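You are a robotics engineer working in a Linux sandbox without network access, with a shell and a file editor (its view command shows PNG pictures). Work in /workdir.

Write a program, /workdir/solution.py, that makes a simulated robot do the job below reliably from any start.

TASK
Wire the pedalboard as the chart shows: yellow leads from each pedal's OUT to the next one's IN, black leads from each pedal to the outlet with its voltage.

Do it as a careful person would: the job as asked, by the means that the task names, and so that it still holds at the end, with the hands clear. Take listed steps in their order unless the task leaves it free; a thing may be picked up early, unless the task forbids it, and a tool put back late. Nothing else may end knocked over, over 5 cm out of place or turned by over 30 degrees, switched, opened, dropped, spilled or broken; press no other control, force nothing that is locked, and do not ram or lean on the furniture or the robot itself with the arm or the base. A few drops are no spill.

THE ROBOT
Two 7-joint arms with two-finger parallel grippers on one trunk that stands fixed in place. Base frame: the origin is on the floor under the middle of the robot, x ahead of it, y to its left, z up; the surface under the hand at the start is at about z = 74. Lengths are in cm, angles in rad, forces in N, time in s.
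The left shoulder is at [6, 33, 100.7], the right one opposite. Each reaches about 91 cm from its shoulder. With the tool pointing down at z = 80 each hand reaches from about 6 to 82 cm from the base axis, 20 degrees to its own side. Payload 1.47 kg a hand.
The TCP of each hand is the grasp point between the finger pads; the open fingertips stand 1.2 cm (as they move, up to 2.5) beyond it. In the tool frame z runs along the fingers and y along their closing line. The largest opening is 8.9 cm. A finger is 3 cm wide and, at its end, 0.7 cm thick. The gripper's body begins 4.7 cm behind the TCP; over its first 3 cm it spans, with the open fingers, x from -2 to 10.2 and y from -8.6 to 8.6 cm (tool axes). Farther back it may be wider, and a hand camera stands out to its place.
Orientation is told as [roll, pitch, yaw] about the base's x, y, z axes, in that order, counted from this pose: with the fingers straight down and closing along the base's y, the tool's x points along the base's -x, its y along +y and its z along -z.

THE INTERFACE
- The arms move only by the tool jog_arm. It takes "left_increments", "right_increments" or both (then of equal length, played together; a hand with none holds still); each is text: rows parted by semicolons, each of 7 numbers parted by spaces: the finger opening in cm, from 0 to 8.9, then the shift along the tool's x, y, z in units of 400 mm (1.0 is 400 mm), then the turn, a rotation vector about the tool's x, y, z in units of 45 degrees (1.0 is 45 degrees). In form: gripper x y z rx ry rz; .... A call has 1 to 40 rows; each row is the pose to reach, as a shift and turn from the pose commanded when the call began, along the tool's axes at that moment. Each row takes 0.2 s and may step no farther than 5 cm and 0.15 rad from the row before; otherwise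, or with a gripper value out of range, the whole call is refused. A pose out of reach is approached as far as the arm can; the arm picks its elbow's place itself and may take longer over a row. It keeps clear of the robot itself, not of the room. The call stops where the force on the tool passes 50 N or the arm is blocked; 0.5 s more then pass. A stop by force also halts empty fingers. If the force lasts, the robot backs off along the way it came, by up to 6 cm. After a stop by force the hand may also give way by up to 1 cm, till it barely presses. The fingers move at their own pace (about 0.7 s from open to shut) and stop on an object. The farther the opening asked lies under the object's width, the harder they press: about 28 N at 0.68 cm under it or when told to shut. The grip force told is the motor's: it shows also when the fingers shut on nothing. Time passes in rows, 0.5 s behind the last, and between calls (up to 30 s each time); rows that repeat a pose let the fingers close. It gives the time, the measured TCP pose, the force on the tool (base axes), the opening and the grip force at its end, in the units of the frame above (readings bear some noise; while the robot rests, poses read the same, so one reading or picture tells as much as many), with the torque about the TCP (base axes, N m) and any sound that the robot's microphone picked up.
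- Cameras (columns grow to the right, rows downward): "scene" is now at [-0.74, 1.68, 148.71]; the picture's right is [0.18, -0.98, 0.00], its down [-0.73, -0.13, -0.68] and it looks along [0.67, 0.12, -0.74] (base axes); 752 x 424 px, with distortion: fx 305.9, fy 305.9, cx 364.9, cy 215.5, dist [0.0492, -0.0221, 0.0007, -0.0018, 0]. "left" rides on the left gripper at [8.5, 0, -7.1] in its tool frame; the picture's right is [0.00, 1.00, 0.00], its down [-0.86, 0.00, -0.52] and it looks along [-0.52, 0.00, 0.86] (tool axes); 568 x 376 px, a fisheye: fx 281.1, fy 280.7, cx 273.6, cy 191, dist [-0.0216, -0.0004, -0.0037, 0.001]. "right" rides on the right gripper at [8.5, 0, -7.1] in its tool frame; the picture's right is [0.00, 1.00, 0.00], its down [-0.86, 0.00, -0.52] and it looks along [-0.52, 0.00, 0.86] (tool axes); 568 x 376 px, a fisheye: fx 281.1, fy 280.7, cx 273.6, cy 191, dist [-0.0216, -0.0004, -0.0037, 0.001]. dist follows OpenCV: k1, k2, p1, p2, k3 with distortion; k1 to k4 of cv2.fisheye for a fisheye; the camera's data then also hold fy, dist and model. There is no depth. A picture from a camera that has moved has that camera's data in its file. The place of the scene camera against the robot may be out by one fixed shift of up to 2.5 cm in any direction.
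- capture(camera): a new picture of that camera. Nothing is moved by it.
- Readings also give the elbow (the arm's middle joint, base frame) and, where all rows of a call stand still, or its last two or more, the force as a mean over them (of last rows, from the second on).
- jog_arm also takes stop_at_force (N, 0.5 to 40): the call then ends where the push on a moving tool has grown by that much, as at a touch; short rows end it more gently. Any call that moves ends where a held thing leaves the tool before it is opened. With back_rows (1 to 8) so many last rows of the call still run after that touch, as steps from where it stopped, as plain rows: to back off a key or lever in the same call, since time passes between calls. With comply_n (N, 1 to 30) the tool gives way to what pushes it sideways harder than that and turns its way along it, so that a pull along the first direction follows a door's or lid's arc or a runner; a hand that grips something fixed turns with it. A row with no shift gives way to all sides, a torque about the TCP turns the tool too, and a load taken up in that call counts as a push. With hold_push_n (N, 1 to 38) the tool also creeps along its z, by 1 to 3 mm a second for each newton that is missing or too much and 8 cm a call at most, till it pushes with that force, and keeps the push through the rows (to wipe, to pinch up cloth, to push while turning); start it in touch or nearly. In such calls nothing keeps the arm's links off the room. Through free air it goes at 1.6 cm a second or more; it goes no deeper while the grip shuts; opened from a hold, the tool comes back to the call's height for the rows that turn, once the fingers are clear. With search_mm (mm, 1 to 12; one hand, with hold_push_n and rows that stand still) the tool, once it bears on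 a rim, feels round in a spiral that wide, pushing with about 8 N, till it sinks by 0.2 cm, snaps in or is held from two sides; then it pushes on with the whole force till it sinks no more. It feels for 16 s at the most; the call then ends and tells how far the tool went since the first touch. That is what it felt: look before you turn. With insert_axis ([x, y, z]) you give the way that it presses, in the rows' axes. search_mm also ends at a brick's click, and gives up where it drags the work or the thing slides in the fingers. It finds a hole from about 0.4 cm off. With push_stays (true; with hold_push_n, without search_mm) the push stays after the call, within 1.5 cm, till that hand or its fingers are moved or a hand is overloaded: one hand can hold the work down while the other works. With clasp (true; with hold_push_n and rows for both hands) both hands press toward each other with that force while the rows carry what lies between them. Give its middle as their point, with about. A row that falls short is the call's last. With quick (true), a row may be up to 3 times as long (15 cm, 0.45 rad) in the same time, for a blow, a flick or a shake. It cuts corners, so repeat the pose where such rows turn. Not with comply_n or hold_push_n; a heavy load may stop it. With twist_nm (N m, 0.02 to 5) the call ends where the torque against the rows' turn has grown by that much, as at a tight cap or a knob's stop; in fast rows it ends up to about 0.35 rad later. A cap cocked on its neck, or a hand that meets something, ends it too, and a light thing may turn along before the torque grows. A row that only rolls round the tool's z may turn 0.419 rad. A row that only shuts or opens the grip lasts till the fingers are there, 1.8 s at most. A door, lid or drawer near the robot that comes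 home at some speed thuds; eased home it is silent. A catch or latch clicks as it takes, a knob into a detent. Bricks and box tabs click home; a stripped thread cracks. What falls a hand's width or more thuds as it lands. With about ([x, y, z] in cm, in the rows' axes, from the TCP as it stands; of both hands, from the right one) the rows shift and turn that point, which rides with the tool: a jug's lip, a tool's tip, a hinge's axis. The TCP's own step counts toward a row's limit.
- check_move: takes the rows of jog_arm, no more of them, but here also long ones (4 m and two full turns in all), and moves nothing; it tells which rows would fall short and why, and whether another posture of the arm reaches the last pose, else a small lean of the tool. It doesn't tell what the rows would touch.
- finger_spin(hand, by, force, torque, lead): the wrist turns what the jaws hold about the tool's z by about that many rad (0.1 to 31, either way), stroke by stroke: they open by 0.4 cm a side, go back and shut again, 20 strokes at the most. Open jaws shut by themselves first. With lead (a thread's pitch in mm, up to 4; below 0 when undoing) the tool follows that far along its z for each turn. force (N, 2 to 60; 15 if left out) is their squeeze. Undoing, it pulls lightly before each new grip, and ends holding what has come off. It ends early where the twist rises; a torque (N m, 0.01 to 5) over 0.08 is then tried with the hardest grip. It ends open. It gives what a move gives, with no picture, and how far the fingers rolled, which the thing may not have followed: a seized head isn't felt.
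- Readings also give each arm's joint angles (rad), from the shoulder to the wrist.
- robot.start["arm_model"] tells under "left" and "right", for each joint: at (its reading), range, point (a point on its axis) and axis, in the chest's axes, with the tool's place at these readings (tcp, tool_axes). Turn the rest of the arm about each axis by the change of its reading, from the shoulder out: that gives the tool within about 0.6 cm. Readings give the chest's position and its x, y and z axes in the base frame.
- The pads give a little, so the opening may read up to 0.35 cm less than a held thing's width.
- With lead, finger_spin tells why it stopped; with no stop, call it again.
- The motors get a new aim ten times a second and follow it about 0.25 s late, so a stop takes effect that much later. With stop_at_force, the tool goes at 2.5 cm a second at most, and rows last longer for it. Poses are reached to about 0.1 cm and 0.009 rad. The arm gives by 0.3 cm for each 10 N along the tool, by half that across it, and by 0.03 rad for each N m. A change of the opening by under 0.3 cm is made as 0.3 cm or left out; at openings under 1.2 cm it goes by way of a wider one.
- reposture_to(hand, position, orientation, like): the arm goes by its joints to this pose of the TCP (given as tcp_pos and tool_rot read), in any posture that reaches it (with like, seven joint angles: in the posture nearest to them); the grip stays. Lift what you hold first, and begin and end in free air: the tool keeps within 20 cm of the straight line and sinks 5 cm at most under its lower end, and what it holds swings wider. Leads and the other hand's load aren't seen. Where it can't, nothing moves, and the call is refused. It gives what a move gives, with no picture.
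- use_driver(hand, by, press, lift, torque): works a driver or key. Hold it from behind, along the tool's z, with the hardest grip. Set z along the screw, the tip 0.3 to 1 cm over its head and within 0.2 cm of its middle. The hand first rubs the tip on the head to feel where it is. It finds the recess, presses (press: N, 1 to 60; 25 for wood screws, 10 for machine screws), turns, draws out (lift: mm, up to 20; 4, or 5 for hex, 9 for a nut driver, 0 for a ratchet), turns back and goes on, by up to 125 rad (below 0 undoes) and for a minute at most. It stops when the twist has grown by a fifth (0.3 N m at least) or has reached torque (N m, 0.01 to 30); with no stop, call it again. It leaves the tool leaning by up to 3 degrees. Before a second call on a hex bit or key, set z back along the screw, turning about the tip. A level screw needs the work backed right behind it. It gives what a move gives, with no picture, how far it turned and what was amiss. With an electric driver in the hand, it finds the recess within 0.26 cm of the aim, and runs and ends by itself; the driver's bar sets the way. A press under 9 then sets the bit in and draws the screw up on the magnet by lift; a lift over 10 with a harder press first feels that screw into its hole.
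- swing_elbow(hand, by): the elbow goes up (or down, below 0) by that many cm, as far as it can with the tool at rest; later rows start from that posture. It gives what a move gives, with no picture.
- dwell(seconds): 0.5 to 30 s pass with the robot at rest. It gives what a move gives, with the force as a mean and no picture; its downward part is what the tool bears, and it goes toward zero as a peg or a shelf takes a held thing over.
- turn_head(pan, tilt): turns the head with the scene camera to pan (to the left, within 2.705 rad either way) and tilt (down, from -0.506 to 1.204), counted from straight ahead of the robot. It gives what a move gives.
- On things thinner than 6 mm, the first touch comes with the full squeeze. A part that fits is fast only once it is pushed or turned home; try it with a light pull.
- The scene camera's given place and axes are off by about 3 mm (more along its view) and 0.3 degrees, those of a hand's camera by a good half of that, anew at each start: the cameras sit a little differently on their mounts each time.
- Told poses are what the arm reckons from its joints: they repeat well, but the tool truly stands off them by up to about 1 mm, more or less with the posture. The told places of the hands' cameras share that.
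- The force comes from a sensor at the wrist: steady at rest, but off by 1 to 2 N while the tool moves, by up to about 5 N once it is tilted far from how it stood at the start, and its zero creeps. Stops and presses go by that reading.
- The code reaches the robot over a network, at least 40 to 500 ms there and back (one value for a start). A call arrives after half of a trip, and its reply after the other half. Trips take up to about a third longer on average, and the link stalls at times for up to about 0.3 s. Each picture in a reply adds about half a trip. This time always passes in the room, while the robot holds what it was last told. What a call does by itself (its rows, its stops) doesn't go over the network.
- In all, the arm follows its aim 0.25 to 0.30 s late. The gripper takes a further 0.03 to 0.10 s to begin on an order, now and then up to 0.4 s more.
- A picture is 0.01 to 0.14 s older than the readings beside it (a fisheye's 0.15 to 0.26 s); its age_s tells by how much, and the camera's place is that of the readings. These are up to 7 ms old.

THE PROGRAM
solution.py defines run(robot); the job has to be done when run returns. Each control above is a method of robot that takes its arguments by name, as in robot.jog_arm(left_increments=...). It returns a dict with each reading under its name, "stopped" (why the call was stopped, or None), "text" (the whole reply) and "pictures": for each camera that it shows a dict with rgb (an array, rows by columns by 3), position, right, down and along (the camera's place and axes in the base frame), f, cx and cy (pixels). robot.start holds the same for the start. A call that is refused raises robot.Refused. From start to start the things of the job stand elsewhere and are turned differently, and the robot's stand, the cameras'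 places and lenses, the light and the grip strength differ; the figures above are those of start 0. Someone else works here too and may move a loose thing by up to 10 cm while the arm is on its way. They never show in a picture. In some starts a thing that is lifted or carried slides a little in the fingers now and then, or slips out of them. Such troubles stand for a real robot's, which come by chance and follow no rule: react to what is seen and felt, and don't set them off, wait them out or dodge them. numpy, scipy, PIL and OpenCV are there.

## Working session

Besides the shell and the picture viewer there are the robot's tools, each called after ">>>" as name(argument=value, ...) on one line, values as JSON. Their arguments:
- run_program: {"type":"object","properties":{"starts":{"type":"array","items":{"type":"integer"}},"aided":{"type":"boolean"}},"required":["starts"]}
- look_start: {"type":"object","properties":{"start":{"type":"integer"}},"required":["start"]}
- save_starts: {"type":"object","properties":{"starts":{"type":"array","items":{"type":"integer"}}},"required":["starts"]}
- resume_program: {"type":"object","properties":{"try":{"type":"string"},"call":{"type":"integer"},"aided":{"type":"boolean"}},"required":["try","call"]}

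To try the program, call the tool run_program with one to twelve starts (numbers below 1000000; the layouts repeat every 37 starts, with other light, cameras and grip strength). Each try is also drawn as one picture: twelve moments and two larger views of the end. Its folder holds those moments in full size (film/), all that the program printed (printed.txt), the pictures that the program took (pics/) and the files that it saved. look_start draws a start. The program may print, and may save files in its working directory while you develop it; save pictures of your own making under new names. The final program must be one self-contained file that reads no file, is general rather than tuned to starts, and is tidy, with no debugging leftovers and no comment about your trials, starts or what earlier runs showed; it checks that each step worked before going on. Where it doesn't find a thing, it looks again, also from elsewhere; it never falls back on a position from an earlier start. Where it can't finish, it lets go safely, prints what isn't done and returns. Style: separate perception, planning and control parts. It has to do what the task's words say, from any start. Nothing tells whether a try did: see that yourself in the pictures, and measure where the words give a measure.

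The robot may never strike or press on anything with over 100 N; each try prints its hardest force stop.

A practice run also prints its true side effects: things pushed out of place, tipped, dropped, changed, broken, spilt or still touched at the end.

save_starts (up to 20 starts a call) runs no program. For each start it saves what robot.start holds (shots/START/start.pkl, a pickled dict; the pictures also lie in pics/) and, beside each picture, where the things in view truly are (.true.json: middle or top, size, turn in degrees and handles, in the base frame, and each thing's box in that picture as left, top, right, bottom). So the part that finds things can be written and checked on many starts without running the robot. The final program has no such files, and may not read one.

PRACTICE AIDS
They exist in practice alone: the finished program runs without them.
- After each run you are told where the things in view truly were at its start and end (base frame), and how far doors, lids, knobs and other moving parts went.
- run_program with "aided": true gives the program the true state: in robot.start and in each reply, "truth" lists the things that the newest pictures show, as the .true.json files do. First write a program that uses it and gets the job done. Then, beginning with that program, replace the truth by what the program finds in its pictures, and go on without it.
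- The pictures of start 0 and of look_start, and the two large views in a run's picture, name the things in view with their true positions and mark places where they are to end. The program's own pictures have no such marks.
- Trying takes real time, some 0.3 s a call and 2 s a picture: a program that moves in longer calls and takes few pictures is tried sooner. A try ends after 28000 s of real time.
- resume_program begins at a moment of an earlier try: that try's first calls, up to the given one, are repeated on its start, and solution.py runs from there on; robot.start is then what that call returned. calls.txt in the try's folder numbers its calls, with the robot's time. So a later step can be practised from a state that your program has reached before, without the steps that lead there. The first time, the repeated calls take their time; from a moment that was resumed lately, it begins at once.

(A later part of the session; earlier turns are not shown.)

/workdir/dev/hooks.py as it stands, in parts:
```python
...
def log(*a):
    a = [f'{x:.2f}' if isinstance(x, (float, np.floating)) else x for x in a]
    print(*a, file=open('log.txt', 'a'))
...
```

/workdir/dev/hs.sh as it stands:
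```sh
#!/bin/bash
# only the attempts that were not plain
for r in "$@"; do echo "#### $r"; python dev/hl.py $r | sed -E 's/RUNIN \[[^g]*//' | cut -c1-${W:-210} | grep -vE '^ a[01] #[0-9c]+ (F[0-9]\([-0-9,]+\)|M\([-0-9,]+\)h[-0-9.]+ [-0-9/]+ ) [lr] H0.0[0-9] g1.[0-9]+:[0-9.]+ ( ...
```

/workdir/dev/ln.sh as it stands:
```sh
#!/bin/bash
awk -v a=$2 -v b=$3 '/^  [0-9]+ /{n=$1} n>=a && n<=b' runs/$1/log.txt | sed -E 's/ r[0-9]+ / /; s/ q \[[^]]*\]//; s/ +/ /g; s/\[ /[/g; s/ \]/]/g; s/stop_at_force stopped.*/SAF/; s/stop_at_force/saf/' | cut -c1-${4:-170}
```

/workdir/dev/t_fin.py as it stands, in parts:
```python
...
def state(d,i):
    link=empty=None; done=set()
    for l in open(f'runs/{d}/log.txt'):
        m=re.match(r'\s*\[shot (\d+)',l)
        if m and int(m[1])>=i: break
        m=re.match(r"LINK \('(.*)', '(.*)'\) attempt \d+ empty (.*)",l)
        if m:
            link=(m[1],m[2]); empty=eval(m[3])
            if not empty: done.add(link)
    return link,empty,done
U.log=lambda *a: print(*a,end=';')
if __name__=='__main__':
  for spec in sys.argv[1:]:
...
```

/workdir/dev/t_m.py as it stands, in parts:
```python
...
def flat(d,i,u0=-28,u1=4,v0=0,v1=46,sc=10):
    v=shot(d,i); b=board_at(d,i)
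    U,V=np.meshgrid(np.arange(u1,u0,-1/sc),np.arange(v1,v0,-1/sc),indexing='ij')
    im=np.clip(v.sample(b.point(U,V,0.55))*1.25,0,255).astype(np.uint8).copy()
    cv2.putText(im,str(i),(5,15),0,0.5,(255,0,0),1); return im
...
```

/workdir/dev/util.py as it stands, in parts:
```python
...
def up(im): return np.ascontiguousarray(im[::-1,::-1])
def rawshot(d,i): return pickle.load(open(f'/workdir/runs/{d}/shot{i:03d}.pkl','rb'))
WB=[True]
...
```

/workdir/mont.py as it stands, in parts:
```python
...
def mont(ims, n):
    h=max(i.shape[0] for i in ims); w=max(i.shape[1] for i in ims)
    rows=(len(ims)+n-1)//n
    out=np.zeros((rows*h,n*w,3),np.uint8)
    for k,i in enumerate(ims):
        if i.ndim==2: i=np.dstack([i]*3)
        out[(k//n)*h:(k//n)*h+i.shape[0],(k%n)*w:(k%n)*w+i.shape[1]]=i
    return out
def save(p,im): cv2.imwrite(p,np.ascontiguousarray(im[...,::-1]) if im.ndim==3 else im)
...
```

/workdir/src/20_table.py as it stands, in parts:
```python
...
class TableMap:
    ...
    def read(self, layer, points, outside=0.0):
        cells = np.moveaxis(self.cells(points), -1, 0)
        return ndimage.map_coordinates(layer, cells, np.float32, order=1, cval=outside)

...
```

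>>> run_program(starts=[186,190,197,198,200,201,202,203])

```text
start 186: the program ran to its end; ended at 1087 s after 548 calls; force stops 0; side effects: none; picture: runs/040_start186/film.png
truly, at the start (base frame, cm): patch lead middle [34.8, 10.6, 74.3]; patch plug middle [36.9, 19.9, 74.7], turned -42.0 degrees; patch plug middle [40.6, 18.2, 74.7], turned -38.0 degrees; patch lead middle [43.5, -1.7, 74.3]; patch plug middle [37.6, 5.9, 74.7], turned -34.0 degrees; patch plug middle [41.2, 7.6, 74.7], turned 10.0 degrees; patch lead middle [46.8, -21.5, 74.3]; patch plug middle [43.2, -13.6, 74.7], turned 17.0 degrees; patch plug middle [46.7, -11.8, 74.7], turned -147.0 degrees; power lead middle [51.0, 43.3, 74.3]; power plug middle [42.0, 38.7, 74.6], turned 88.0 degrees; power plug middle [40.9, 42.5, 74.6], turned -10.0 degrees; power lead middle [60.7, 30.4, 74.2]; power plug middle [53.3, 23.3, 74.6], turned 115.0 degrees; power plug middle [51.3, 26.8, 74.6], turned -49.0 degrees; power lead middle [60.5, -27.5, 74.3]
truly, at the end (base frame, cm): patch lead middle [52.8, 20.5, 77.4]; patch plug middle [62.1, 22.4, 78.7], turned 90.0 degrees; patch plug middle [62.1, 18.4, 78.7], turned 134.0 degrees; patch lead middle [53.9, 3.5, 77.4]; patch plug middle [61.9, 12.0, 78.7], turned 90.0 degrees; patch plug middle [61.5, -5.5, 78.7], turned 96.0 degrees; patch lead middle [52.8, -11.6, 77.1]; patch plug middle [61.3, -11.9, 78.7], turned 90.0 degrees; patch plug middle [61.2, -15.9, 78.7], turned 97.0 degrees; power lead middle [52.1, 9.6, 77.0]; power plug middle [60.8, 15.2, 78.7], turned -116.0 degrees; power plug middle [60.6, 4.8, 78.7], turned -90.0 degrees; power lead middle [54.5, 15.4, 77.8]; power plug middle [60.8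, 7.9, 78.7], turned -96.0 degrees; power plug middle [61.2, 25.6, 78.7], turned -91.0 degrees; power lead middle [53.1, -8.5, 77.5]

start 190: the program ran to its end; ended at 1217 s after 559 calls; force stops 0; side effects: none; picture: runs/040_start190/film.png
truly, at the start (base frame, cm): patch lead middle [48.2, 24.6, 74.3]; patch plug middle [44.6, 33.5, 74.7], turned -9.0 degrees; patch plug middle [48.5, 34.2, 74.7], turned -26.0 degrees; patch lead middle [55.2, 7.8, 74.3]; patch plug middle [55.7, 17.4, 74.7], turned -35.0 degrees; patch plug middle [59.6, 16.3, 74.7], turned -52.0 degrees; patch lead middle [39.9, -20.5, 74.3]; patch plug middle [43.6, -11.7, 74.7], turned -54.0 degrees; patch plug middle [46.9, -14.0, 74.7], turned -71.0 degrees; power lead middle [74.3, 44.3, 74.3]; power plug middle [64.5, 42.0, 74.6], turned 74.0 degrees; power plug middle [64.4, 46.0, 74.6], turned -24.0 degrees; power lead middle [64.4, 31.5, 74.3]; power plug middle [54.8, 28.4, 74.6], turned 79.0 degrees; power plug middle [54.3, 32.4, 74.6], turned -19.0 degrees; power lead middle [67.5, -16.3, 74.3]
truly, at the end (base frame, cm): patch lead middle [54.8, 19.3, 77.8]; patch plug middle [64.1, 21.5, 78.7], turned 91.0 degrees; patch plug middle [64.1, 17.5, 78.7], turned 124.0 degrees; patch lead middle [56.3, 2.5, 77.0]; patch plug middle [64.0, 11.1, 78.7], turned 95.0 degrees; patch plug middle [64.0, -6.3, 78.7], turned -91.0 degrees; patch lead middle [54.9, -14.9, 77.8]; patch plug middle [64.2, -12.8, 78.7], turned 91.0 degrees; patch plug middle [64.1, -16.8, 78.7], turned 107.0 degrees; power lead middle [55.2, 7.6, 77.1]; power plug middle [63.1, 14.3, 78.7], turned -100.0 degrees; power plug middle [63.1, 4.0, 78.7], turned -90.0 degrees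; power lead middle [56.9, 14.2, 77.7]; power plug middle [63.1, 7.0, 78.7], turned 98.0 degrees; power plug middle [63.0, 24.8, 78.7], turned 91.0 degrees; power lead middle [54.5, -11.0, 76.2]

start 197: the program ran to its end; ended at 1181 s after 596 calls; force stops 0; side effects: pb power0 a on the floor; pb power0 b on the floor; picture: runs/040_start197/film.png
truly, at the start (base frame, cm): patch lead middle [35.2, 32.4, 74.3]; patch plug middle [36.5, 41.8, 74.7], turned -39.0 degrees; patch plug middle [40.2, 40.5, 74.7], turned -56.0 degrees; patch lead middle [43.3, 12.4, 74.3]; patch plug middle [46.8, 21.3, 74.7], turned -52.0 degrees; patch plug middle [50.1, 19.1, 74.7], turned -69.0 degrees; patch lead middle [46.5, -9.9, 74.5]; patch plug middle [45.7, -3.0, 74.7], turned -150.0 degrees; patch plug middle [49.3, -1.4, 74.7], turned -145.0 degrees; power lead middle [52.5, 47.8, 74.3]; power plug middle [43.2, 51.6, 74.6], turned -123.0 degrees; power plug middle [45.4, 54.9, 74.6], turned -124.0 degrees; power lead middle [59.6, 43.3, 74.3]; power plug middle [50.6, 38.5, 74.6], turned 59.0 degrees; power plug middle [49.6, 42.4, 74.6], turned -160.0 degrees; power lead middle [57.5, -18.2, 74.4]
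truly, at the end (base frame, cm): patch lead middle [47.5, 29.4, 77.8]; patch plug middle [56.8, 31.7, 78.7], turned 92.0 degrees; patch plug middle [56.9, 27.7, 78.7], turned 109.0 degrees; patch lead middle [49.4, 12.4, 77.4]; patch plug middle [57.0, 21.3, 78.7], turned 93.0 degrees; patch plug middle [57.4, 3.9, 78.7], turned -119.0 degrees; patch lead middle [50.9, -0.6, 78.4]; patch plug middle [57.6, -2.6, 78.7], turned 103.0 degrees; patch plug middle [57.7, -6.6, 78.7], turned -90.0 degrees; power plug middle [50.5, 70.4, 0.6], turned -142.0 degrees; power lead middle [47.4, 25.8, 76.3]; power plug middle [55.7, 34.9, 78.7], turned -95.0 degrees; power plug middle [56.1, 17.2, 78.7], turned -93.0 degrees; power lead middle [48.8, -0.5, 76.5]; power plug middle [56.7, -9.8, 78.7], turned 97.0 degrees; power plug middle [56.3, 7.9, 78.7], turned -96.0 degrees
Not done: the power lead from DELAY 12V to POWER 12V.

start 198: the program ran to its end; ended at 1187 s after 506 calls; force stops 0; side effects: none; picture: runs/040_start198/film.png
truly, at the start (base frame, cm): patch lead middle [59.5, 11.9, 74.3]; patch plug middle [52.7, 18.6, 74.7], turned 14.0 degrees; patch plug middle [56.0, 20.8, 74.7], turned -3.0 degrees; patch lead middle [49.9, -2.9, 74.3]; patch plug middle [51.6, 6.5, 74.7], turned -41.0 degrees; patch plug middle [55.3, 5.0, 74.7], turned -58.0 degrees; patch lead middle [58.5, -21.2, 74.3]; patch plug middle [54.8, -12.3, 74.7], turned -8.0 degrees; patch plug middle [58.7, -11.6, 74.7], turned -24.0 degrees; power lead middle [58.3, 38.6, 74.3]; power plug middle [48.2, 39.4, 74.6], turned 56.0 degrees; power plug middle [49.3, 43.2, 74.6], turned -90.0 degrees; power lead middle [64.8, 28.9, 74.3]; power plug middle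 [55.6, 31.5, 74.6], turned 53.0 degrees; power plug middle [57.5, 35.0, 74.6], turned -113.0 degrees; power lead middle [64.2, -25.6, 74.4]
truly, at the end (base frame, cm): patch lead middle [59.8, 20.2, 77.8]; patch plug middle [69.2, 22.1, 78.7], turned 90.0 degrees; patch plug middle [69.1, 18.1, 78.7], turned 99.0 degrees; patch lead middle [61.1, 3.1, 77.1]; patch plug middle [68.9, 11.7, 78.7], turned 90.0 degrees; patch plug middle [68.6, -5.8, 78.7], turned 152.0 degrees; patch lead middle [59.2, -14.2, 77.3]; patch plug middle [68.5, -12.2, 78.7], turned 90.0 degrees; patch plug middle [68.4, -16.2, 78.7], turned 93.0 degrees; power lead middle [60.6, 8.5, 77.5]; power plug middle [67.8, 4.5, 78.7], turned -91.0 degrees; power plug middle [68.0, 14.9, 78.7], turned 91.0 degrees; power lead middle [59.7, 16.2, 76.2]; power plug middle [68.1, 25.3, 78.7], turned -99.0 degrees; power plug middle [67.9, 7.6, 78.7], turned 159.0 degrees; power lead middle [60.2, -8.5, 77.6]

start 200: the program ran to its end; ended at 1278 s after 532 calls; force stops 0; side effects: none; picture: runs/040_start200/film.png
truly, at the start (base frame, cm): patch lead middle [39.7, 20.7, 74.3]; patch plug middle [38.2, 30.2, 74.7], turned -22.0 degrees; patch plug middle [42.2, 30.0, 74.7], turned -39.0 degrees; patch lead middle [43.7, -1.1, 74.3]; patch plug middle [40.9, 8.1, 74.7], turned -14.0 degrees; patch plug middle [44.9, 8.4, 74.7], turned -32.0 degrees; patch lead middle [51.5, -8.7, 74.3]; patch plug middle [53.2, 0.7, 74.7], turned -43.0 degrees; patch plug middle [56.9, -0.8, 74.7], turned -54.0 degrees; power lead middle [74.5, 41.4, 74.3]; power plug middle [64.6, 39.8, 74.6], turned 70.0 degrees; power plug middle [64.7, 43.8, 74.6], turned -28.0 degrees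; power lead middle [60.1, 22.6, 74.3]; power plug middle [50.6, 25.9, 74.6], turned 42.0 degrees; power plug middle [52.6, 29.4, 74.6], turned -49.0 degrees; power lead middle [61.6, -23.3, 74.2]
truly, at the end (base frame, cm): patch lead middle [52.0, 20.6, 77.8]; patch plug middle [61.3, 22.7, 78.7], turned 91.0 degrees; patch plug middle [61.2, 18.7, 78.7], turned -93.0 degrees; patch lead middle [53.6, 3.5, 77.2]; patch plug middle [61.3, 12.3, 78.7], turned 91.0 degrees; patch plug middle [61.4, -5.2, 78.7], turned -96.0 degrees; patch lead middle [52.1, -13.6, 77.7]; patch plug middle [61.4, -11.6, 78.7], turned -103.0 degrees; patch plug middle [61.4, -15.6, 78.7], turned -91.0 degrees; power lead middle [51.8, 10.0, 77.1]; power plug middle [60.3, 5.1, 78.7], turned 91.0 degrees; power plug middle [60.3, 15.5, 78.7], turned 107.0 degrees; power lead middle [51.7, 17.0, 76.3]; power plug middle [60.2, 25.8, 78.7], turned -107.0 degrees; power plug middle [60.3, 8.2, 78.7], turned -94.0 degrees; power lead middle [58.1, -7.3, 78.4]

start 201: the program ran to its end; ended at 1073 s after 537 calls; force stops 0; side effects: none; picture: runs/040_start201/film.png
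truly, at the start (base frame, cm): patch lead middle [44.0, 19.0, 74.4]; patch plug middle [45.3, 26.7, 74.7], turned -7.0 degrees; patch plug middle [49.3, 26.8, 74.7], turned -171.0 degrees; patch lead middle [41.2, 4.8, 74.3]; patch plug middle [42.8, 14.2, 74.7], turned -74.0 degrees; patch plug middle [46.5, 12.7, 74.7], turned -37.0 degrees; patch lead middle [36.3, -18.3, 74.3]; patch plug middle [37.4, -8.8, 74.7], turned -38.0 degrees; patch plug middle [41.2, -10.1, 74.7], turned -56.0 degrees; power lead middle [55.1, 48.8, 74.4]; power plug middle [45.3, 46.8, 74.6], turned -81.0 degrees; power plug middle [45.2, 50.8, 74.6], turned 89.0 degrees; power lead middle [56.3, 42.2, 74.4]; power plug middle [48.9, 35.2, 74.6], turned -58.0 degrees; power plug middle [46.8, 38.7, 74.6], turned -60.0 degrees; power lead middle [55.6, -20.1, 74.4]
truly, at the end (base frame, cm): patch lead middle [45.7, 27.9, 77.6]; patch plug middle [53.3, 26.6, 78.7], turned 100.0 degrees; patch plug middle [53.5, 22.6, 78.7], turned -91.0 degrees; patch lead middle [45.9, 7.4, 77.2]; patch plug middle [53.5, 16.2, 78.7], turned 92.0 degrees; patch plug middle [53.7, -1.3, 78.7], turned 106.0 degrees; patch lead middle [44.5, -10.0, 77.5]; patch plug middle [53.7, -7.7, 78.7], turned 92.0 degrees; patch plug middle [53.7, -11.7, 78.7], turned 100.0 degrees; power lead middle [45.1, 14.1, 76.7]; power plug middle [52.5, 9.0, 78.7], turned 91.0 degrees; power plug middle [52.4, 19.3, 78.7], turned -92.0 degrees; power lead middle [44.5, 20.5, 76.8]; power plug middle [52.6, 12.1, 78.7], turned 95.0 degrees; power plug middle [52.3, 29.8, 78.7], turned 87.0 degrees; power lead middle [46.8, -4.1, 77.4]

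start 202: the program ran to its end; ended at 1135 s after 519 calls; force stops 0; side effects: none; picture: runs/040_start202/film.png
truly, at the start (base frame, cm): patch lead middle [47.6, 12.6, 74.3]; patch plug middle [46.1, 22.1, 74.7], turned -22.0 degrees; patch plug middle [50.1, 21.9, 74.7], turned -39.0 degrees; patch lead middle [39.1, -3.3, 74.3]; patch plug middle [35.7, 5.7, 74.7], turned -11.0 degrees; patch plug middle [39.7, 6.2, 74.7], turned -28.0 degrees; patch lead middle [38.4, -27.2, 74.3]; patch plug middle [35.5, -18.1, 74.7], turned -14.0 degrees; patch plug middle [39.5, -17.7, 74.7], turned -31.0 degrees; power lead middle [69.2, 31.9, 74.4]; power plug middle [59.2, 29.8, 74.6], turned -87.0 degrees; power plug middle [59.3, 33.2, 74.6], turned -89.0 degrees; power lead middle [59.8, 33.1, 74.2]; power plug middle [49.7, 32.0, 74.6], turned 71.0 degrees; power plug middle [50.2, 35.9, 74.6], turned -73.0 degrees; power lead middle [56.7, -28.8, 74.2]
truly, at the end (base frame, cm): patch lead middle [49.5, 15.9, 77.8]; patch plug middle [58.8, 17.6, 78.7], turned 89.0 degrees; patch plug middle [58.7, 13.6, 78.7], turned -107.0 degrees; patch lead middle [50.3, -1.2, 77.3]; patch plug middle [58.3, 7.2, 78.7], turned 89.0 degrees; patch plug middle [57.8, -10.2, 78.7], turned -101.0 degrees; patch lead middle [48.2, -18.4, 77.7]; patch plug middle [57.6, -16.6, 78.7], turned 89.0 degrees; patch plug middle [57.3, -20.6, 78.7], turned 174.0 degrees; power lead middle [48.9, 5.1, 77.1]; power plug middle [57.5, 10.5, 78.7], turned 94.0 degrees; power plug middle [57.2, 0.1, 78.7], turned -90.0 degrees; power lead middle [49.0, 12.4, 76.3]; power plug middle [57.8, 20.9, 78.7], turned -99.0 degrees; power plug middle [57.2, 3.2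, 78.7], turned -95.0 degrees; power lead middle [53.1, -12.5, 78.3]

start 203: the program ran to its end; ended at 1203 s after 550 calls; force stops 0; side effects: none; picture: runs/040_start203/film.png
truly, at the start (base frame, cm): patch lead middle [42.1, 21.2, 74.3]; patch plug middle [44.6, 30.4, 74.7], turned -46.0 degrees; patch plug middle [48.2, 28.6, 74.7], turned -63.0 degrees; patch lead middle [52.7, 3.2, 74.3]; patch plug middle [53.7, 12.7, 74.7], turned -37.0 degrees; patch plug middle [57.5, 11.5, 74.7], turned -54.0 degrees; patch lead middle [50.4, -22.1, 74.3]; patch plug middle [47.9, -12.8, 74.7], turned -16.0 degrees; patch plug middle [51.9, -12.6, 74.7], turned -33.0 degrees; power lead middle [60.8, 44.2, 74.3]; power plug middle [51.0, 46.5, 74.6], turned 47.0 degrees; power plug middle [52.6, 50.1, 74.6], turned -50.0 degrees; power lead middle [65.3, 36.4, 74.2]; power plug middle [56.6, 30.9, 74.6], turned 99.0 degrees; power plug middle [55.7, 34.8, 74.6], turned -76.0 degrees; power lead middle [68.6, -23.1, 74.3]
truly, at the end (base frame, cm): patch lead middle [55.1, 25.7, 77.8]; patch plug middle [64.5, 27.4, 78.7], turned 89.0 degrees; patch plug middle [64.3, 23.4, 78.7], turned 117.0 degrees; patch lead middle [56.0, 8.5, 77.3]; patch plug middle [64.1, 16.9, 78.7], turned 89.0 degrees; patch plug middle [63.4, -0.5, 78.7], turned -99.0 degrees; patch lead middle [53.8, -8.8, 77.5]; patch plug middle [63.0, -6.9, 78.7], turned 89.0 degrees; patch plug middle [63.0, -10.9, 78.7], turned 127.0 degrees; power lead middle [62.5, 13.4, 80.3]; power plug middle [62.7, 9.9, 78.6], turned -94.0 degrees; power plug middle [63.1, 20.2, 78.6], turned -112.0 degrees; power lead middle [54.8, 21.7, 76.4]; power plug middle [63.6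, 30.6, 78.7], turned 142.0 degrees; power plug middle [62.9, 12.9, 78.7], turned -120.0 degrees; power lead middle [56.0, -3.1, 77.4]
```

```bash
cd /workdir; W=230 dev/hs.sh $(ls runs | grep -E '^040_'); python -m dev.t_end $(ls runs | grep -E '^040_')
```

```text
#### 040_start186
 #0c3 ORDER 6 [('FUZZ OUT', 15), ('PHASER OUT', 2), ('DELAY OUT', 
== FUZZ OUT, PHASER IN
 a1 #7c44 M(-10,27)h1.0 2/23  l H0.27 g1.41:1.95 g1.41:1.97 nosnap search SNAP
== DELAY OUT, REVERB IN
 a1 #23c193 M(-10,-6)h1.4 2/23  r H0.15 
 a2 #25c200 M(-9,-6)h1.4 2/23  r H0.16 g1.41:2.37 g1.41:2.35 SNAP
== FUZZ 9V, POWER 9V
 a1 #33c277 M(-17,-5)h-2.0 4/21  r H0.00 g1.20:2.10 g1.20:1.96 nosnap search SNAP
== PHASER 18V, POWER 18V
 a0 #45c390 F2(-22,37) l H0.46 
 a1 #47c399 F2(-22,37) l H0.37 g1.20:2.62 g1.20:2.53 SNAP
 a2 #51c432 M(-24,34)h2.2 4/21  l H0.02 g1.20:2.05 g1.20:2.05 SNAP
#### 040_start190
 #0c3 ORDER 6 [('PHASER OUT', 14), ('DELAY OUT', -18), ('FUZZ OUT'
== PHASER OUT, DELAY IN
 a1 #7c43 M(-1,6)h0.1 2/23  nograsp TUG(-7,5>-13,-1)
 a2 #9c57 M(-1,6)h0.1 2/23  nograsp TUG(-9,5>-18,2)
 a3 #11c71 M(-13,-4)h-1.4 2/23  r H0.00 g1.40:2.32 g1.40:2.28 SNAP
== REVERB 24V, POWER 24V
 a0 #39c320 F4(-7,-22) nograsp TUG(-8,-22>-11,-25)
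 a2 #45c370 M(-20,-15)h1.6 2/23  r H0.00 g1.20:2.04 g1.20:2.15 SNAP
#### 040_start197
 #0c3 ORDER 6 [('FUZZ OUT', 28), ('PHASER OUT', 7), ('DELAY OUT', 
== FUZZ 9V, POWER 9V
 a0 #27c212 F4(-7,26) nograsp TUG(-7,26>-10,22)
 a1 #29c224 F4(-9,22) l H0.00 g1.19:2.08 hoist LANDING [-19. -4.] THUD@235 g1.19:1.99 SNAP
 a2 #33c262 M(-20,15)h-1.6 2/23  l H0.00 g1.19:2.03 g1.19:2.01 SNAP
== DELAY 12V, POWER 12V
 a0 #57c442
 a1 #65c460
 a2 #73c480
 a0 #76c492
 a1 #84c510
 a2 #92c530
 a0 #95c542
 a1 #103c560
 a2 #111c580 END
#### 040_start198
 #0c3 ORDER 6 [('FUZZ OUT', 17), ('PHASER OUT', 2), ('DELAY OUT', 
== DELAY OUT, REVERB IN
 a0 #19c149 F2(-10,-15) r H0.00 g1.40:2.19 SLIDE 8.02 g1.40:2.22 SNAP
#### 040_start200
 #0c3 ORDER 6 [('FUZZ OUT', 26), ('DELAY OUT', -5), ('PHASER OUT',
== DELAY OUT, REVERB IN
 a1 #15c113 M- M(-2,-16)h0.4 2/23  nograsp TUG(-12,-19>-16,-21)
 a2 #18c127 M(-9,-27)h-1.2 2/23  r H0.00 g1.40:2.31 g1.36:2.24 SNAP
#### 040_start201
 #0c3 ORDER 6 [('FUZZ OUT', 19), ('PHASER OUT', 5), ('DELAY OUT', 
== FUZZ 9V, POWER 9V
 a0 #27c216 F4(-7,31) nograsp TUG(-8,31>-12,29)
 a2 #33c266 M(-20,-3)h-2.1 4/22  l H0.00 g1.21:2.14 g1.21:2.16 SNAP
== REVERB 24V, POWER 24V
 a0 #37c300 F4(-7,-23) nograsp TUG(-8,-22>-12,-23)
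 a2 #43c349 M- M(-25,-2)h2.5 4/20  l H0.02 g1.21:2.41 g1.21:2.33 SNAP
#### 040_start202
 #0c3 ORDER 6 [('FUZZ OUT', 22), ('PHASER OUT', 6), ('DELAY OUT', 
#### 040_start203
 #0c3 ORDER 6 [('FUZZ OUT', 21), ('PHASER OUT', 3), ('DELAY OUT', 
== DELAY OUT, REVERB IN
 a1 #23c182 M(-3,-11)h0.4 2/23  nograsp TUG(-8,-13>-16,-9)
 a2 #25c196 M(-13,-6)h1.4 2/23  r H0.00 g1.40:2.24 g1.40:2.33 SNAP
== REVERB 24V, POWER 24V
 a0 #37c299 F4(-4,-34) nograsp TUG(-4,-34>-9,-34)
 a1 #39c311 F4(-8,-34) r H0.00 g1.19:2.14 hoist LANDING [-19. 4.] g1.16:2.18 nosnap SNAP
 a2 #44c361 M(-22,1)h2.4 4/21  l H0.00 g1.19:2.03 g1.19:2.02 SNAP
```

View /workdir/v/a.png

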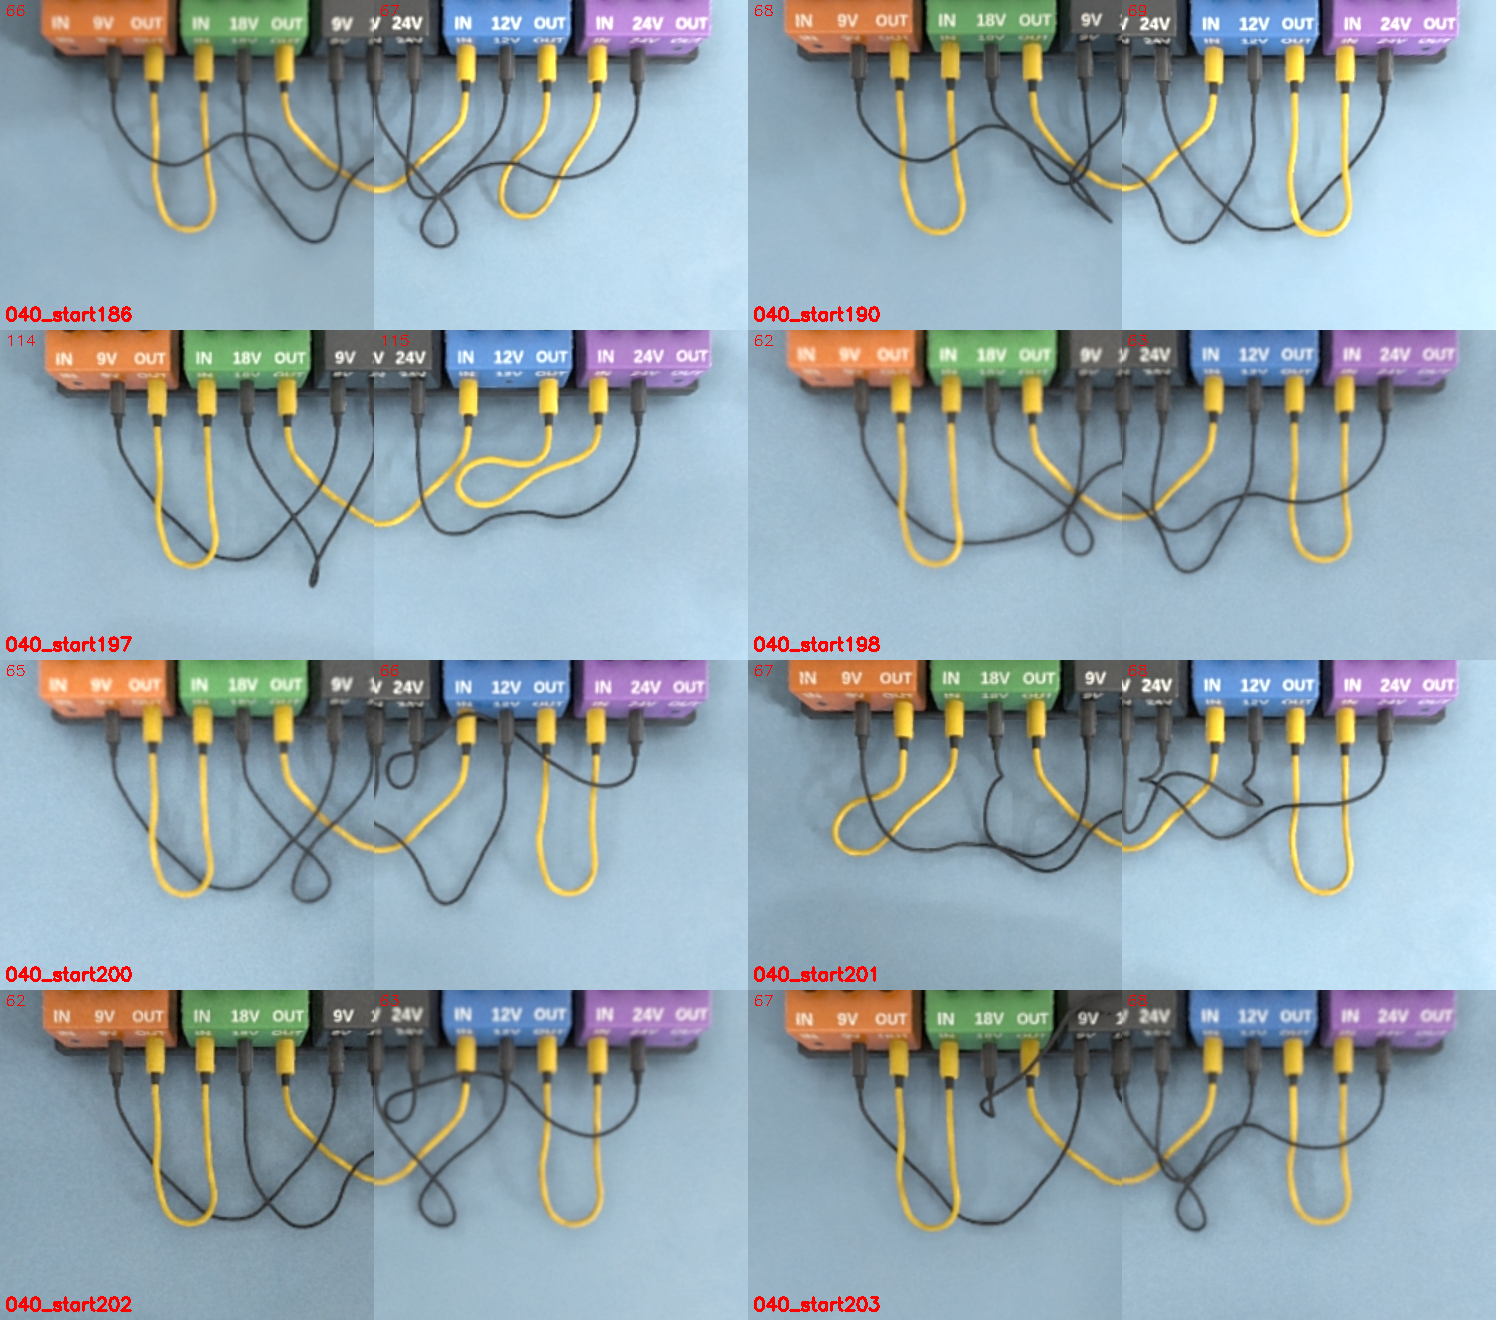

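```bash
cd /workdir; dev/ln.sh 040_start197 210 240 170 | head -60; python -m dev.t_f -30,16,8,54 040s197:2 27 28 29 30 31 33 && cp v/a.png v/b.png; python -m dev.t_s 040_start197 0 27 29 31
```

```text
 210 r travel0 t388 [36.07 -52.04 103.66] err [0.07 -0.02 -0.05] h-0.50/-0.50 tilt0.201 F [-0.3 -0.1 -1.2] gap 8.88 
 211 l travel0 t389 [44.12 42.59 99.49] err [-0.05 0. -0.01] h0.01/0.02 tilt0.323 F [0.6 -0.3 0.] gap 8.84 
 [shot 27 call 212]
FIRST 4 [-6.6 25.79] -2.82 twin [-7.45 29.7] cost 6.95 None [6.9, 7.4, 8.3, 10.3]
TUG ('left', array([-6.6 , 25.79]), array([-10., 22.]), np.float64(-2.8221025758837213), np.float64(-2.8221025758837213), np.float64(1.7658446095288296), 0.0, 'PLUG')
 213 l travel0 t398 [50.67 38.56 92.98] err [0.02 0.05 -0.02] h-2.82/-2.82 tilt0.000 F [0.3 -0.4 -0.3] gap 8.88 
 214 l jog3 t399 [50.64 38.47 83.55] err [-0.01 -0.04 0.05] h-2.82/-2.82 tilt0.000 F [0.6 0. 0.5] gap 2.24 
 [shot 28 call 215]
 SHIFT [-0.26 0.03 0.]
 216 l jog3 t401 [50.42 38.59 78.32] err [0.03 0.05 -0.03] h-2.82/-2.82 tilt0.000 F [0.3 -0.2 -0.4] gap 2.24 
 217 l jog7 t403 [50.33 38.48 76.54] err [-0.06 -0.06 0.19] h-2.82/-2.82 tilt0.000 F [0.5 -0.1 0.] gap 2.24 SAF
 218 l jog1 t405 [50.33 38.48 76.54] err [0. 0. 0.] h-2.82/-2.82 tilt0.000 F [0.4 0. 0.] gap 1.19 
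 219 l jog18 t409 [47.34 34.66 76.87] err [0.02 0.01 -0.03] h-2.83/-2.82 tilt-0.002 F [0.3 -0.2 -0.2] gap 1.19 saf 
 220 l jog1 t410 [47.33 34.68 76.88] err [-0.01 0.02 0.01] h-2.83/-2.83 tilt-0.002 F [0.4 0.1 -0.2] gap 3.53 
 221 l jog3 t412 [47.33 34.68 86.53] err [0. 0. 0.03] h-2.83/-2.83 tilt-0.002 F [0.5 -0.2 -0.6] gap 3.53 
 222 l jog4 t413 [47.37 34.64 92.96] err [0.04 -0.04 -0.04] h-2.83/-2.83 tilt0.000 F [0.5 -0.3 -0.5] gap 8.88 
LINK ('FUZZ 9V', 'POWER 9V') attempt 1 empty ['FUZZ 9V', 'POWER 9V']
 223 l travel0 t417 [44.18 42.6 99.49] err [0.01 0.01 -0.01] h0.02/0.02 tilt0.330 F [0.6 -0.4 -0.5] gap 8.88 
 [shot 29 call 224]
FIRST 4 [-9.41 22.47] -2.61 twin [-11.47 42.32] cost 6.68 ('left', 'FUZZ 9V', np.float64(0.0), np.True_) [6.7, 7.4, 8.3, 10.3]
 225 l travel0 t425 [48.82 35.7 93.] err [-0.04 0.02 0.] h-2.60/-2.61 tilt0.099 F [0.4 -0.3 -0.4] gap 8.88 
 226 l jog3 t426 [48.89 35.64 83.55] err [0.03 -0.04 0.05] h-2.61/-2.61 tilt0.101 F [0.5 -0.2 -0.2] gap 2.81 
 [shot 30 call 227]
HOVER (array([-0.29, 0. , 0.]), np.float64(-0.01), np.float32(0.97)) (np.float64(0.0), 2.4, 0.1)
 RUNIN [[0.0, 0.0, 0.0], [0.05, 2.4, 0.02], [0.16, 3.8, 0.11]]
 228 l jog3 t428 [48.58 35.63 78.66] err [0. -0.04 -0.01] h-2.61/-2.61 tilt0.101 F [0.6 -0.5 -0.4] gap 2.41 
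 229 l jog7 t430 [48.61 35.68 76.67] err [0.03 0.01 0.] h-2.61/-2.61 tilt0.101 F [0.5 -0.5 -0.4] gap 2.41 saf 
 230 l jog1 t431 [48.6 35.69 76.67] err [-0.01 0.01 0.] h-2.61/-2.61 tilt0.099 F [0.3 -0.6 -0.4] gap 1.19 
 [shot 31 call 231]
HOLD 1.19 [2.22 0.01 2.3] [-0.14 0.03]
 232 l jog15 t435 [48.59 35.72 83.94] err [-0.01 0.03 -0.06] h-2.61/-2.61 tilt0.101 F [0.5 -0.4 -1.2] gap 1.19 saf 
CARRY hoist True
 233 l jog40 t444 [39.96 35.56 94.89] err [0.02 0.01 0.07] h-2.61/-2.61 tilt0.101 F [0.5 -0.6 -1.3] gap 1.19 saf 
 234 l jog39 t453 [39.22 35.5 114.] err [-0.08 -0.04 0.] h-2.61/-2.61 tilt0.101 F [0.3 -0.4 -1.] gap 1.19 saf 
LANDING [-19. -4.]
 235 l jog40 t461 [38.9 15.88 113.86] err [-0.04 0.03 -0.14] h-0.70/-0.70 tilt0.464 F [0.3 -0.5 -1.3] gap 1.19 saf heard: thud
 236 l jog18 t466 [38.87 8.45 114.07] err [0.04 -0.03 0.07] h0.02/0.02 tilt0.595 F [0.3 -0.3 -1.] gap 1.19 saf 
 237 l jog40 t474 [46.03 23.88 104.4] err [-0.04 0.07 -0.05] h0.02/0.02 tilt0.316 F [0.6 -0.6 -1.] gap 1.19 saf 
 238 l jog40 t483 [50.81 33.84 89.28] err [-0.01 -0.03 0.01] h0.02/0.02 tilt0.119 F [0.5 -0.4 -1.1] gap 1.19 saf 
 239 l jog10 t486 [51.46 35.14 84.54] err [0.04 -0. -0.03] h0.02/0.02 tilt0.099 F [0.6 -0.6 -1.1] gap 1.19 saf 
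 [shot 32 call 240]
HOLD 1.19 [2.08 0.02 2.29] [-0.09 -0.]
BOARD [57.68 12.56 2.61] 0.20
STEADY [4.31 4.46] 0.73 0.30
```

View /workdir/v/b.png

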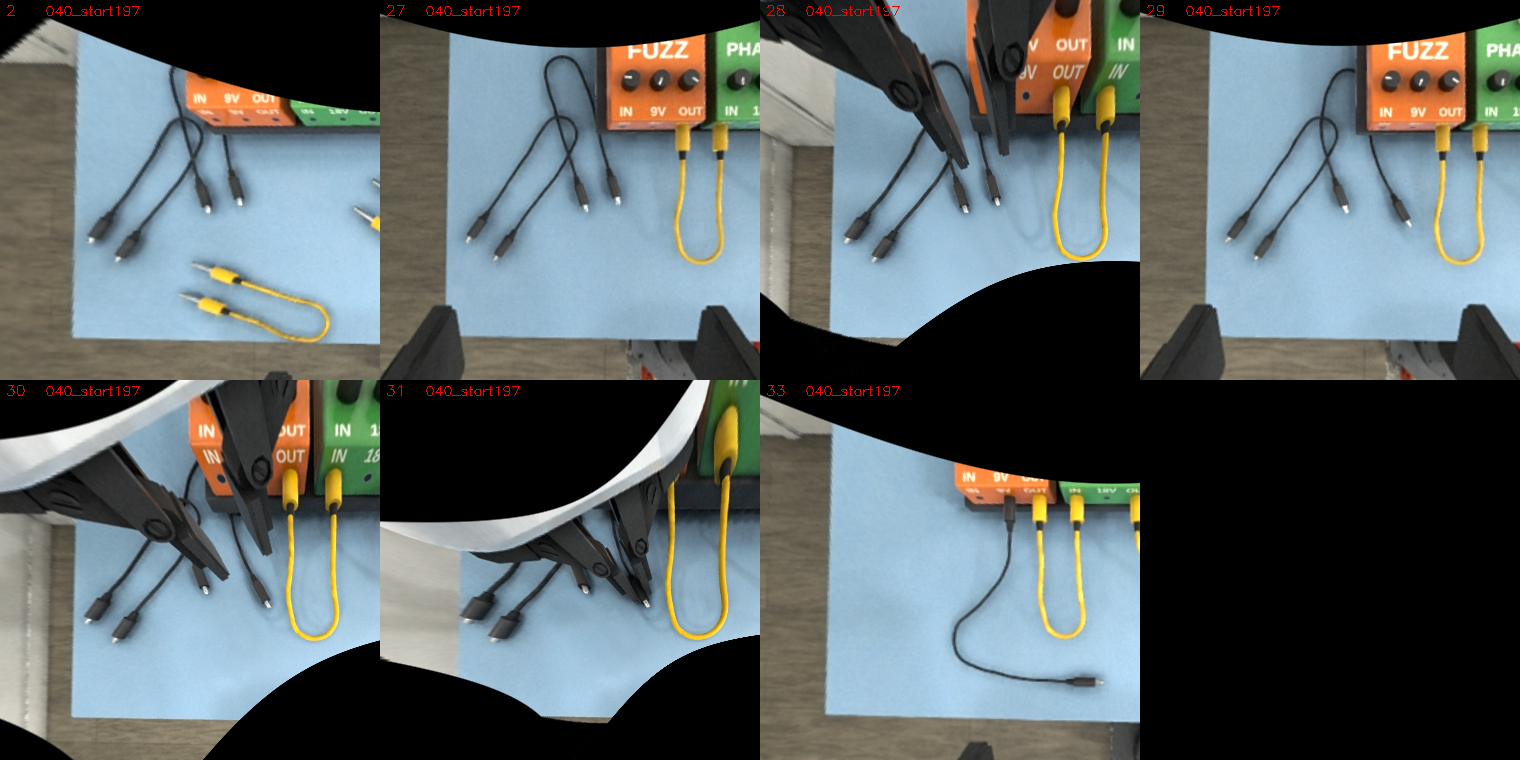

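View /workdir/v/a.png

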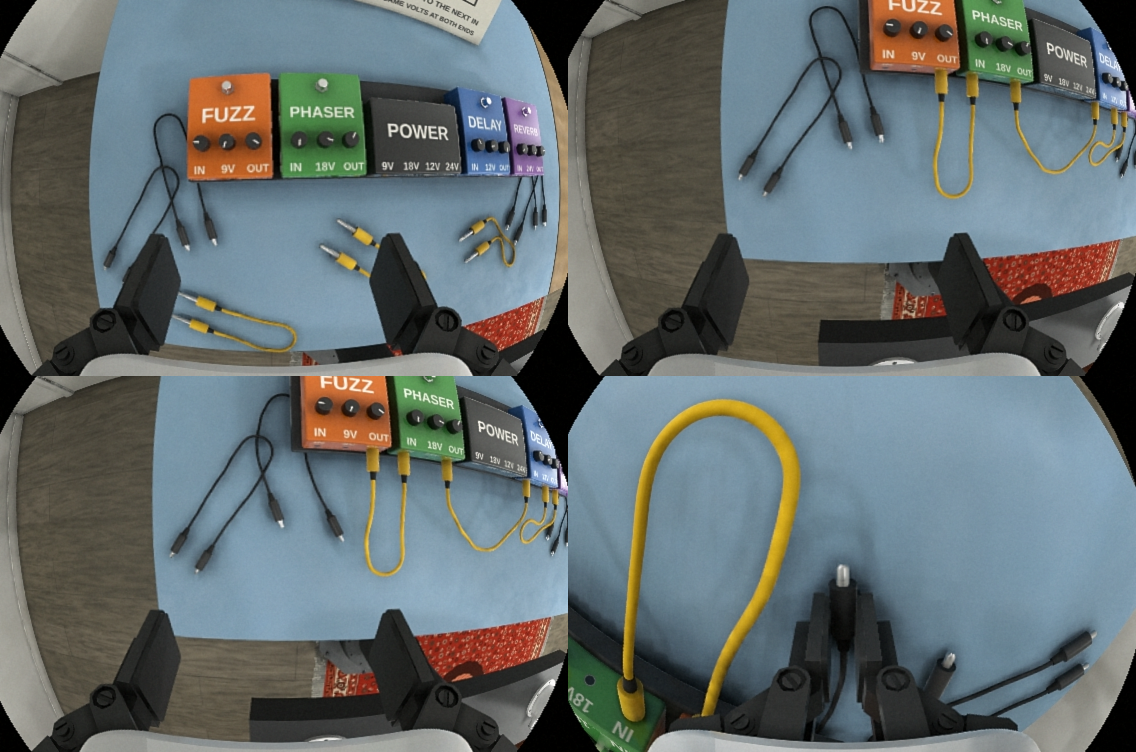

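```bash
cd /workdir; cat > dev/t_pw.py <<'E'
from dev.t_m import *
import os
# first survey for FUZZ 9V (left) and REVERB 24V (right) in the newest whole run of each layout
def first_shots(d):
    out={}; want=None
    for l in open(f'runs/{d}/log.txt'):
        m=re.match(r"LINK \('(FUZZ 9V|REVERB 24V)'.* attempt 0",l)
        if m and m[1] not in out: want=m[1]
        m=re.match(r'\s*\[shot (\d+)',l)
        if m and want: out[want]=int(m[1]); want=None
    return out
def cases():
    best={}
    for d in sorted(os.listdir('runs')):
        if d[:3]<'019' or not os.path.exists(f'runs/{d}/log.txt'): continue
        if not open(f'runs/{d}/log.txt').read(50).lstrip().startswith('1 '): continue
        try: s=first_shots(d)
        except Exception: continue
        for k,i in s.items():
            if os.path.exists(f'runs/{d}/shot{i:03d}.pkl'): best[int(d.split('start')[1])%37,k]=(d,i)
    return best
if __name__=='__main__':
    best=cases()
    for k,name,(v0,v1) in (('FUZZ 9V','a',(16,48)),('REVERB 24V','b',(-48,-16))):
        ims=[]
        for lay in range(37):
            if (lay,k) in best:
                d,i=best[lay,k]; im=flat(d,i,u0=-22,u1=14,v0=v0,v1=v1,sc=6.2); cv2.putText(im,f'L{lay} {d[:3]}',(60,215),0,0.5,(255,0,0),1); ims.append(im)
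        save(f'v/{name}.png',mont(ims,8)); print(len(ims))
E
python -m dev.t_pw
```

```text
36
36
```

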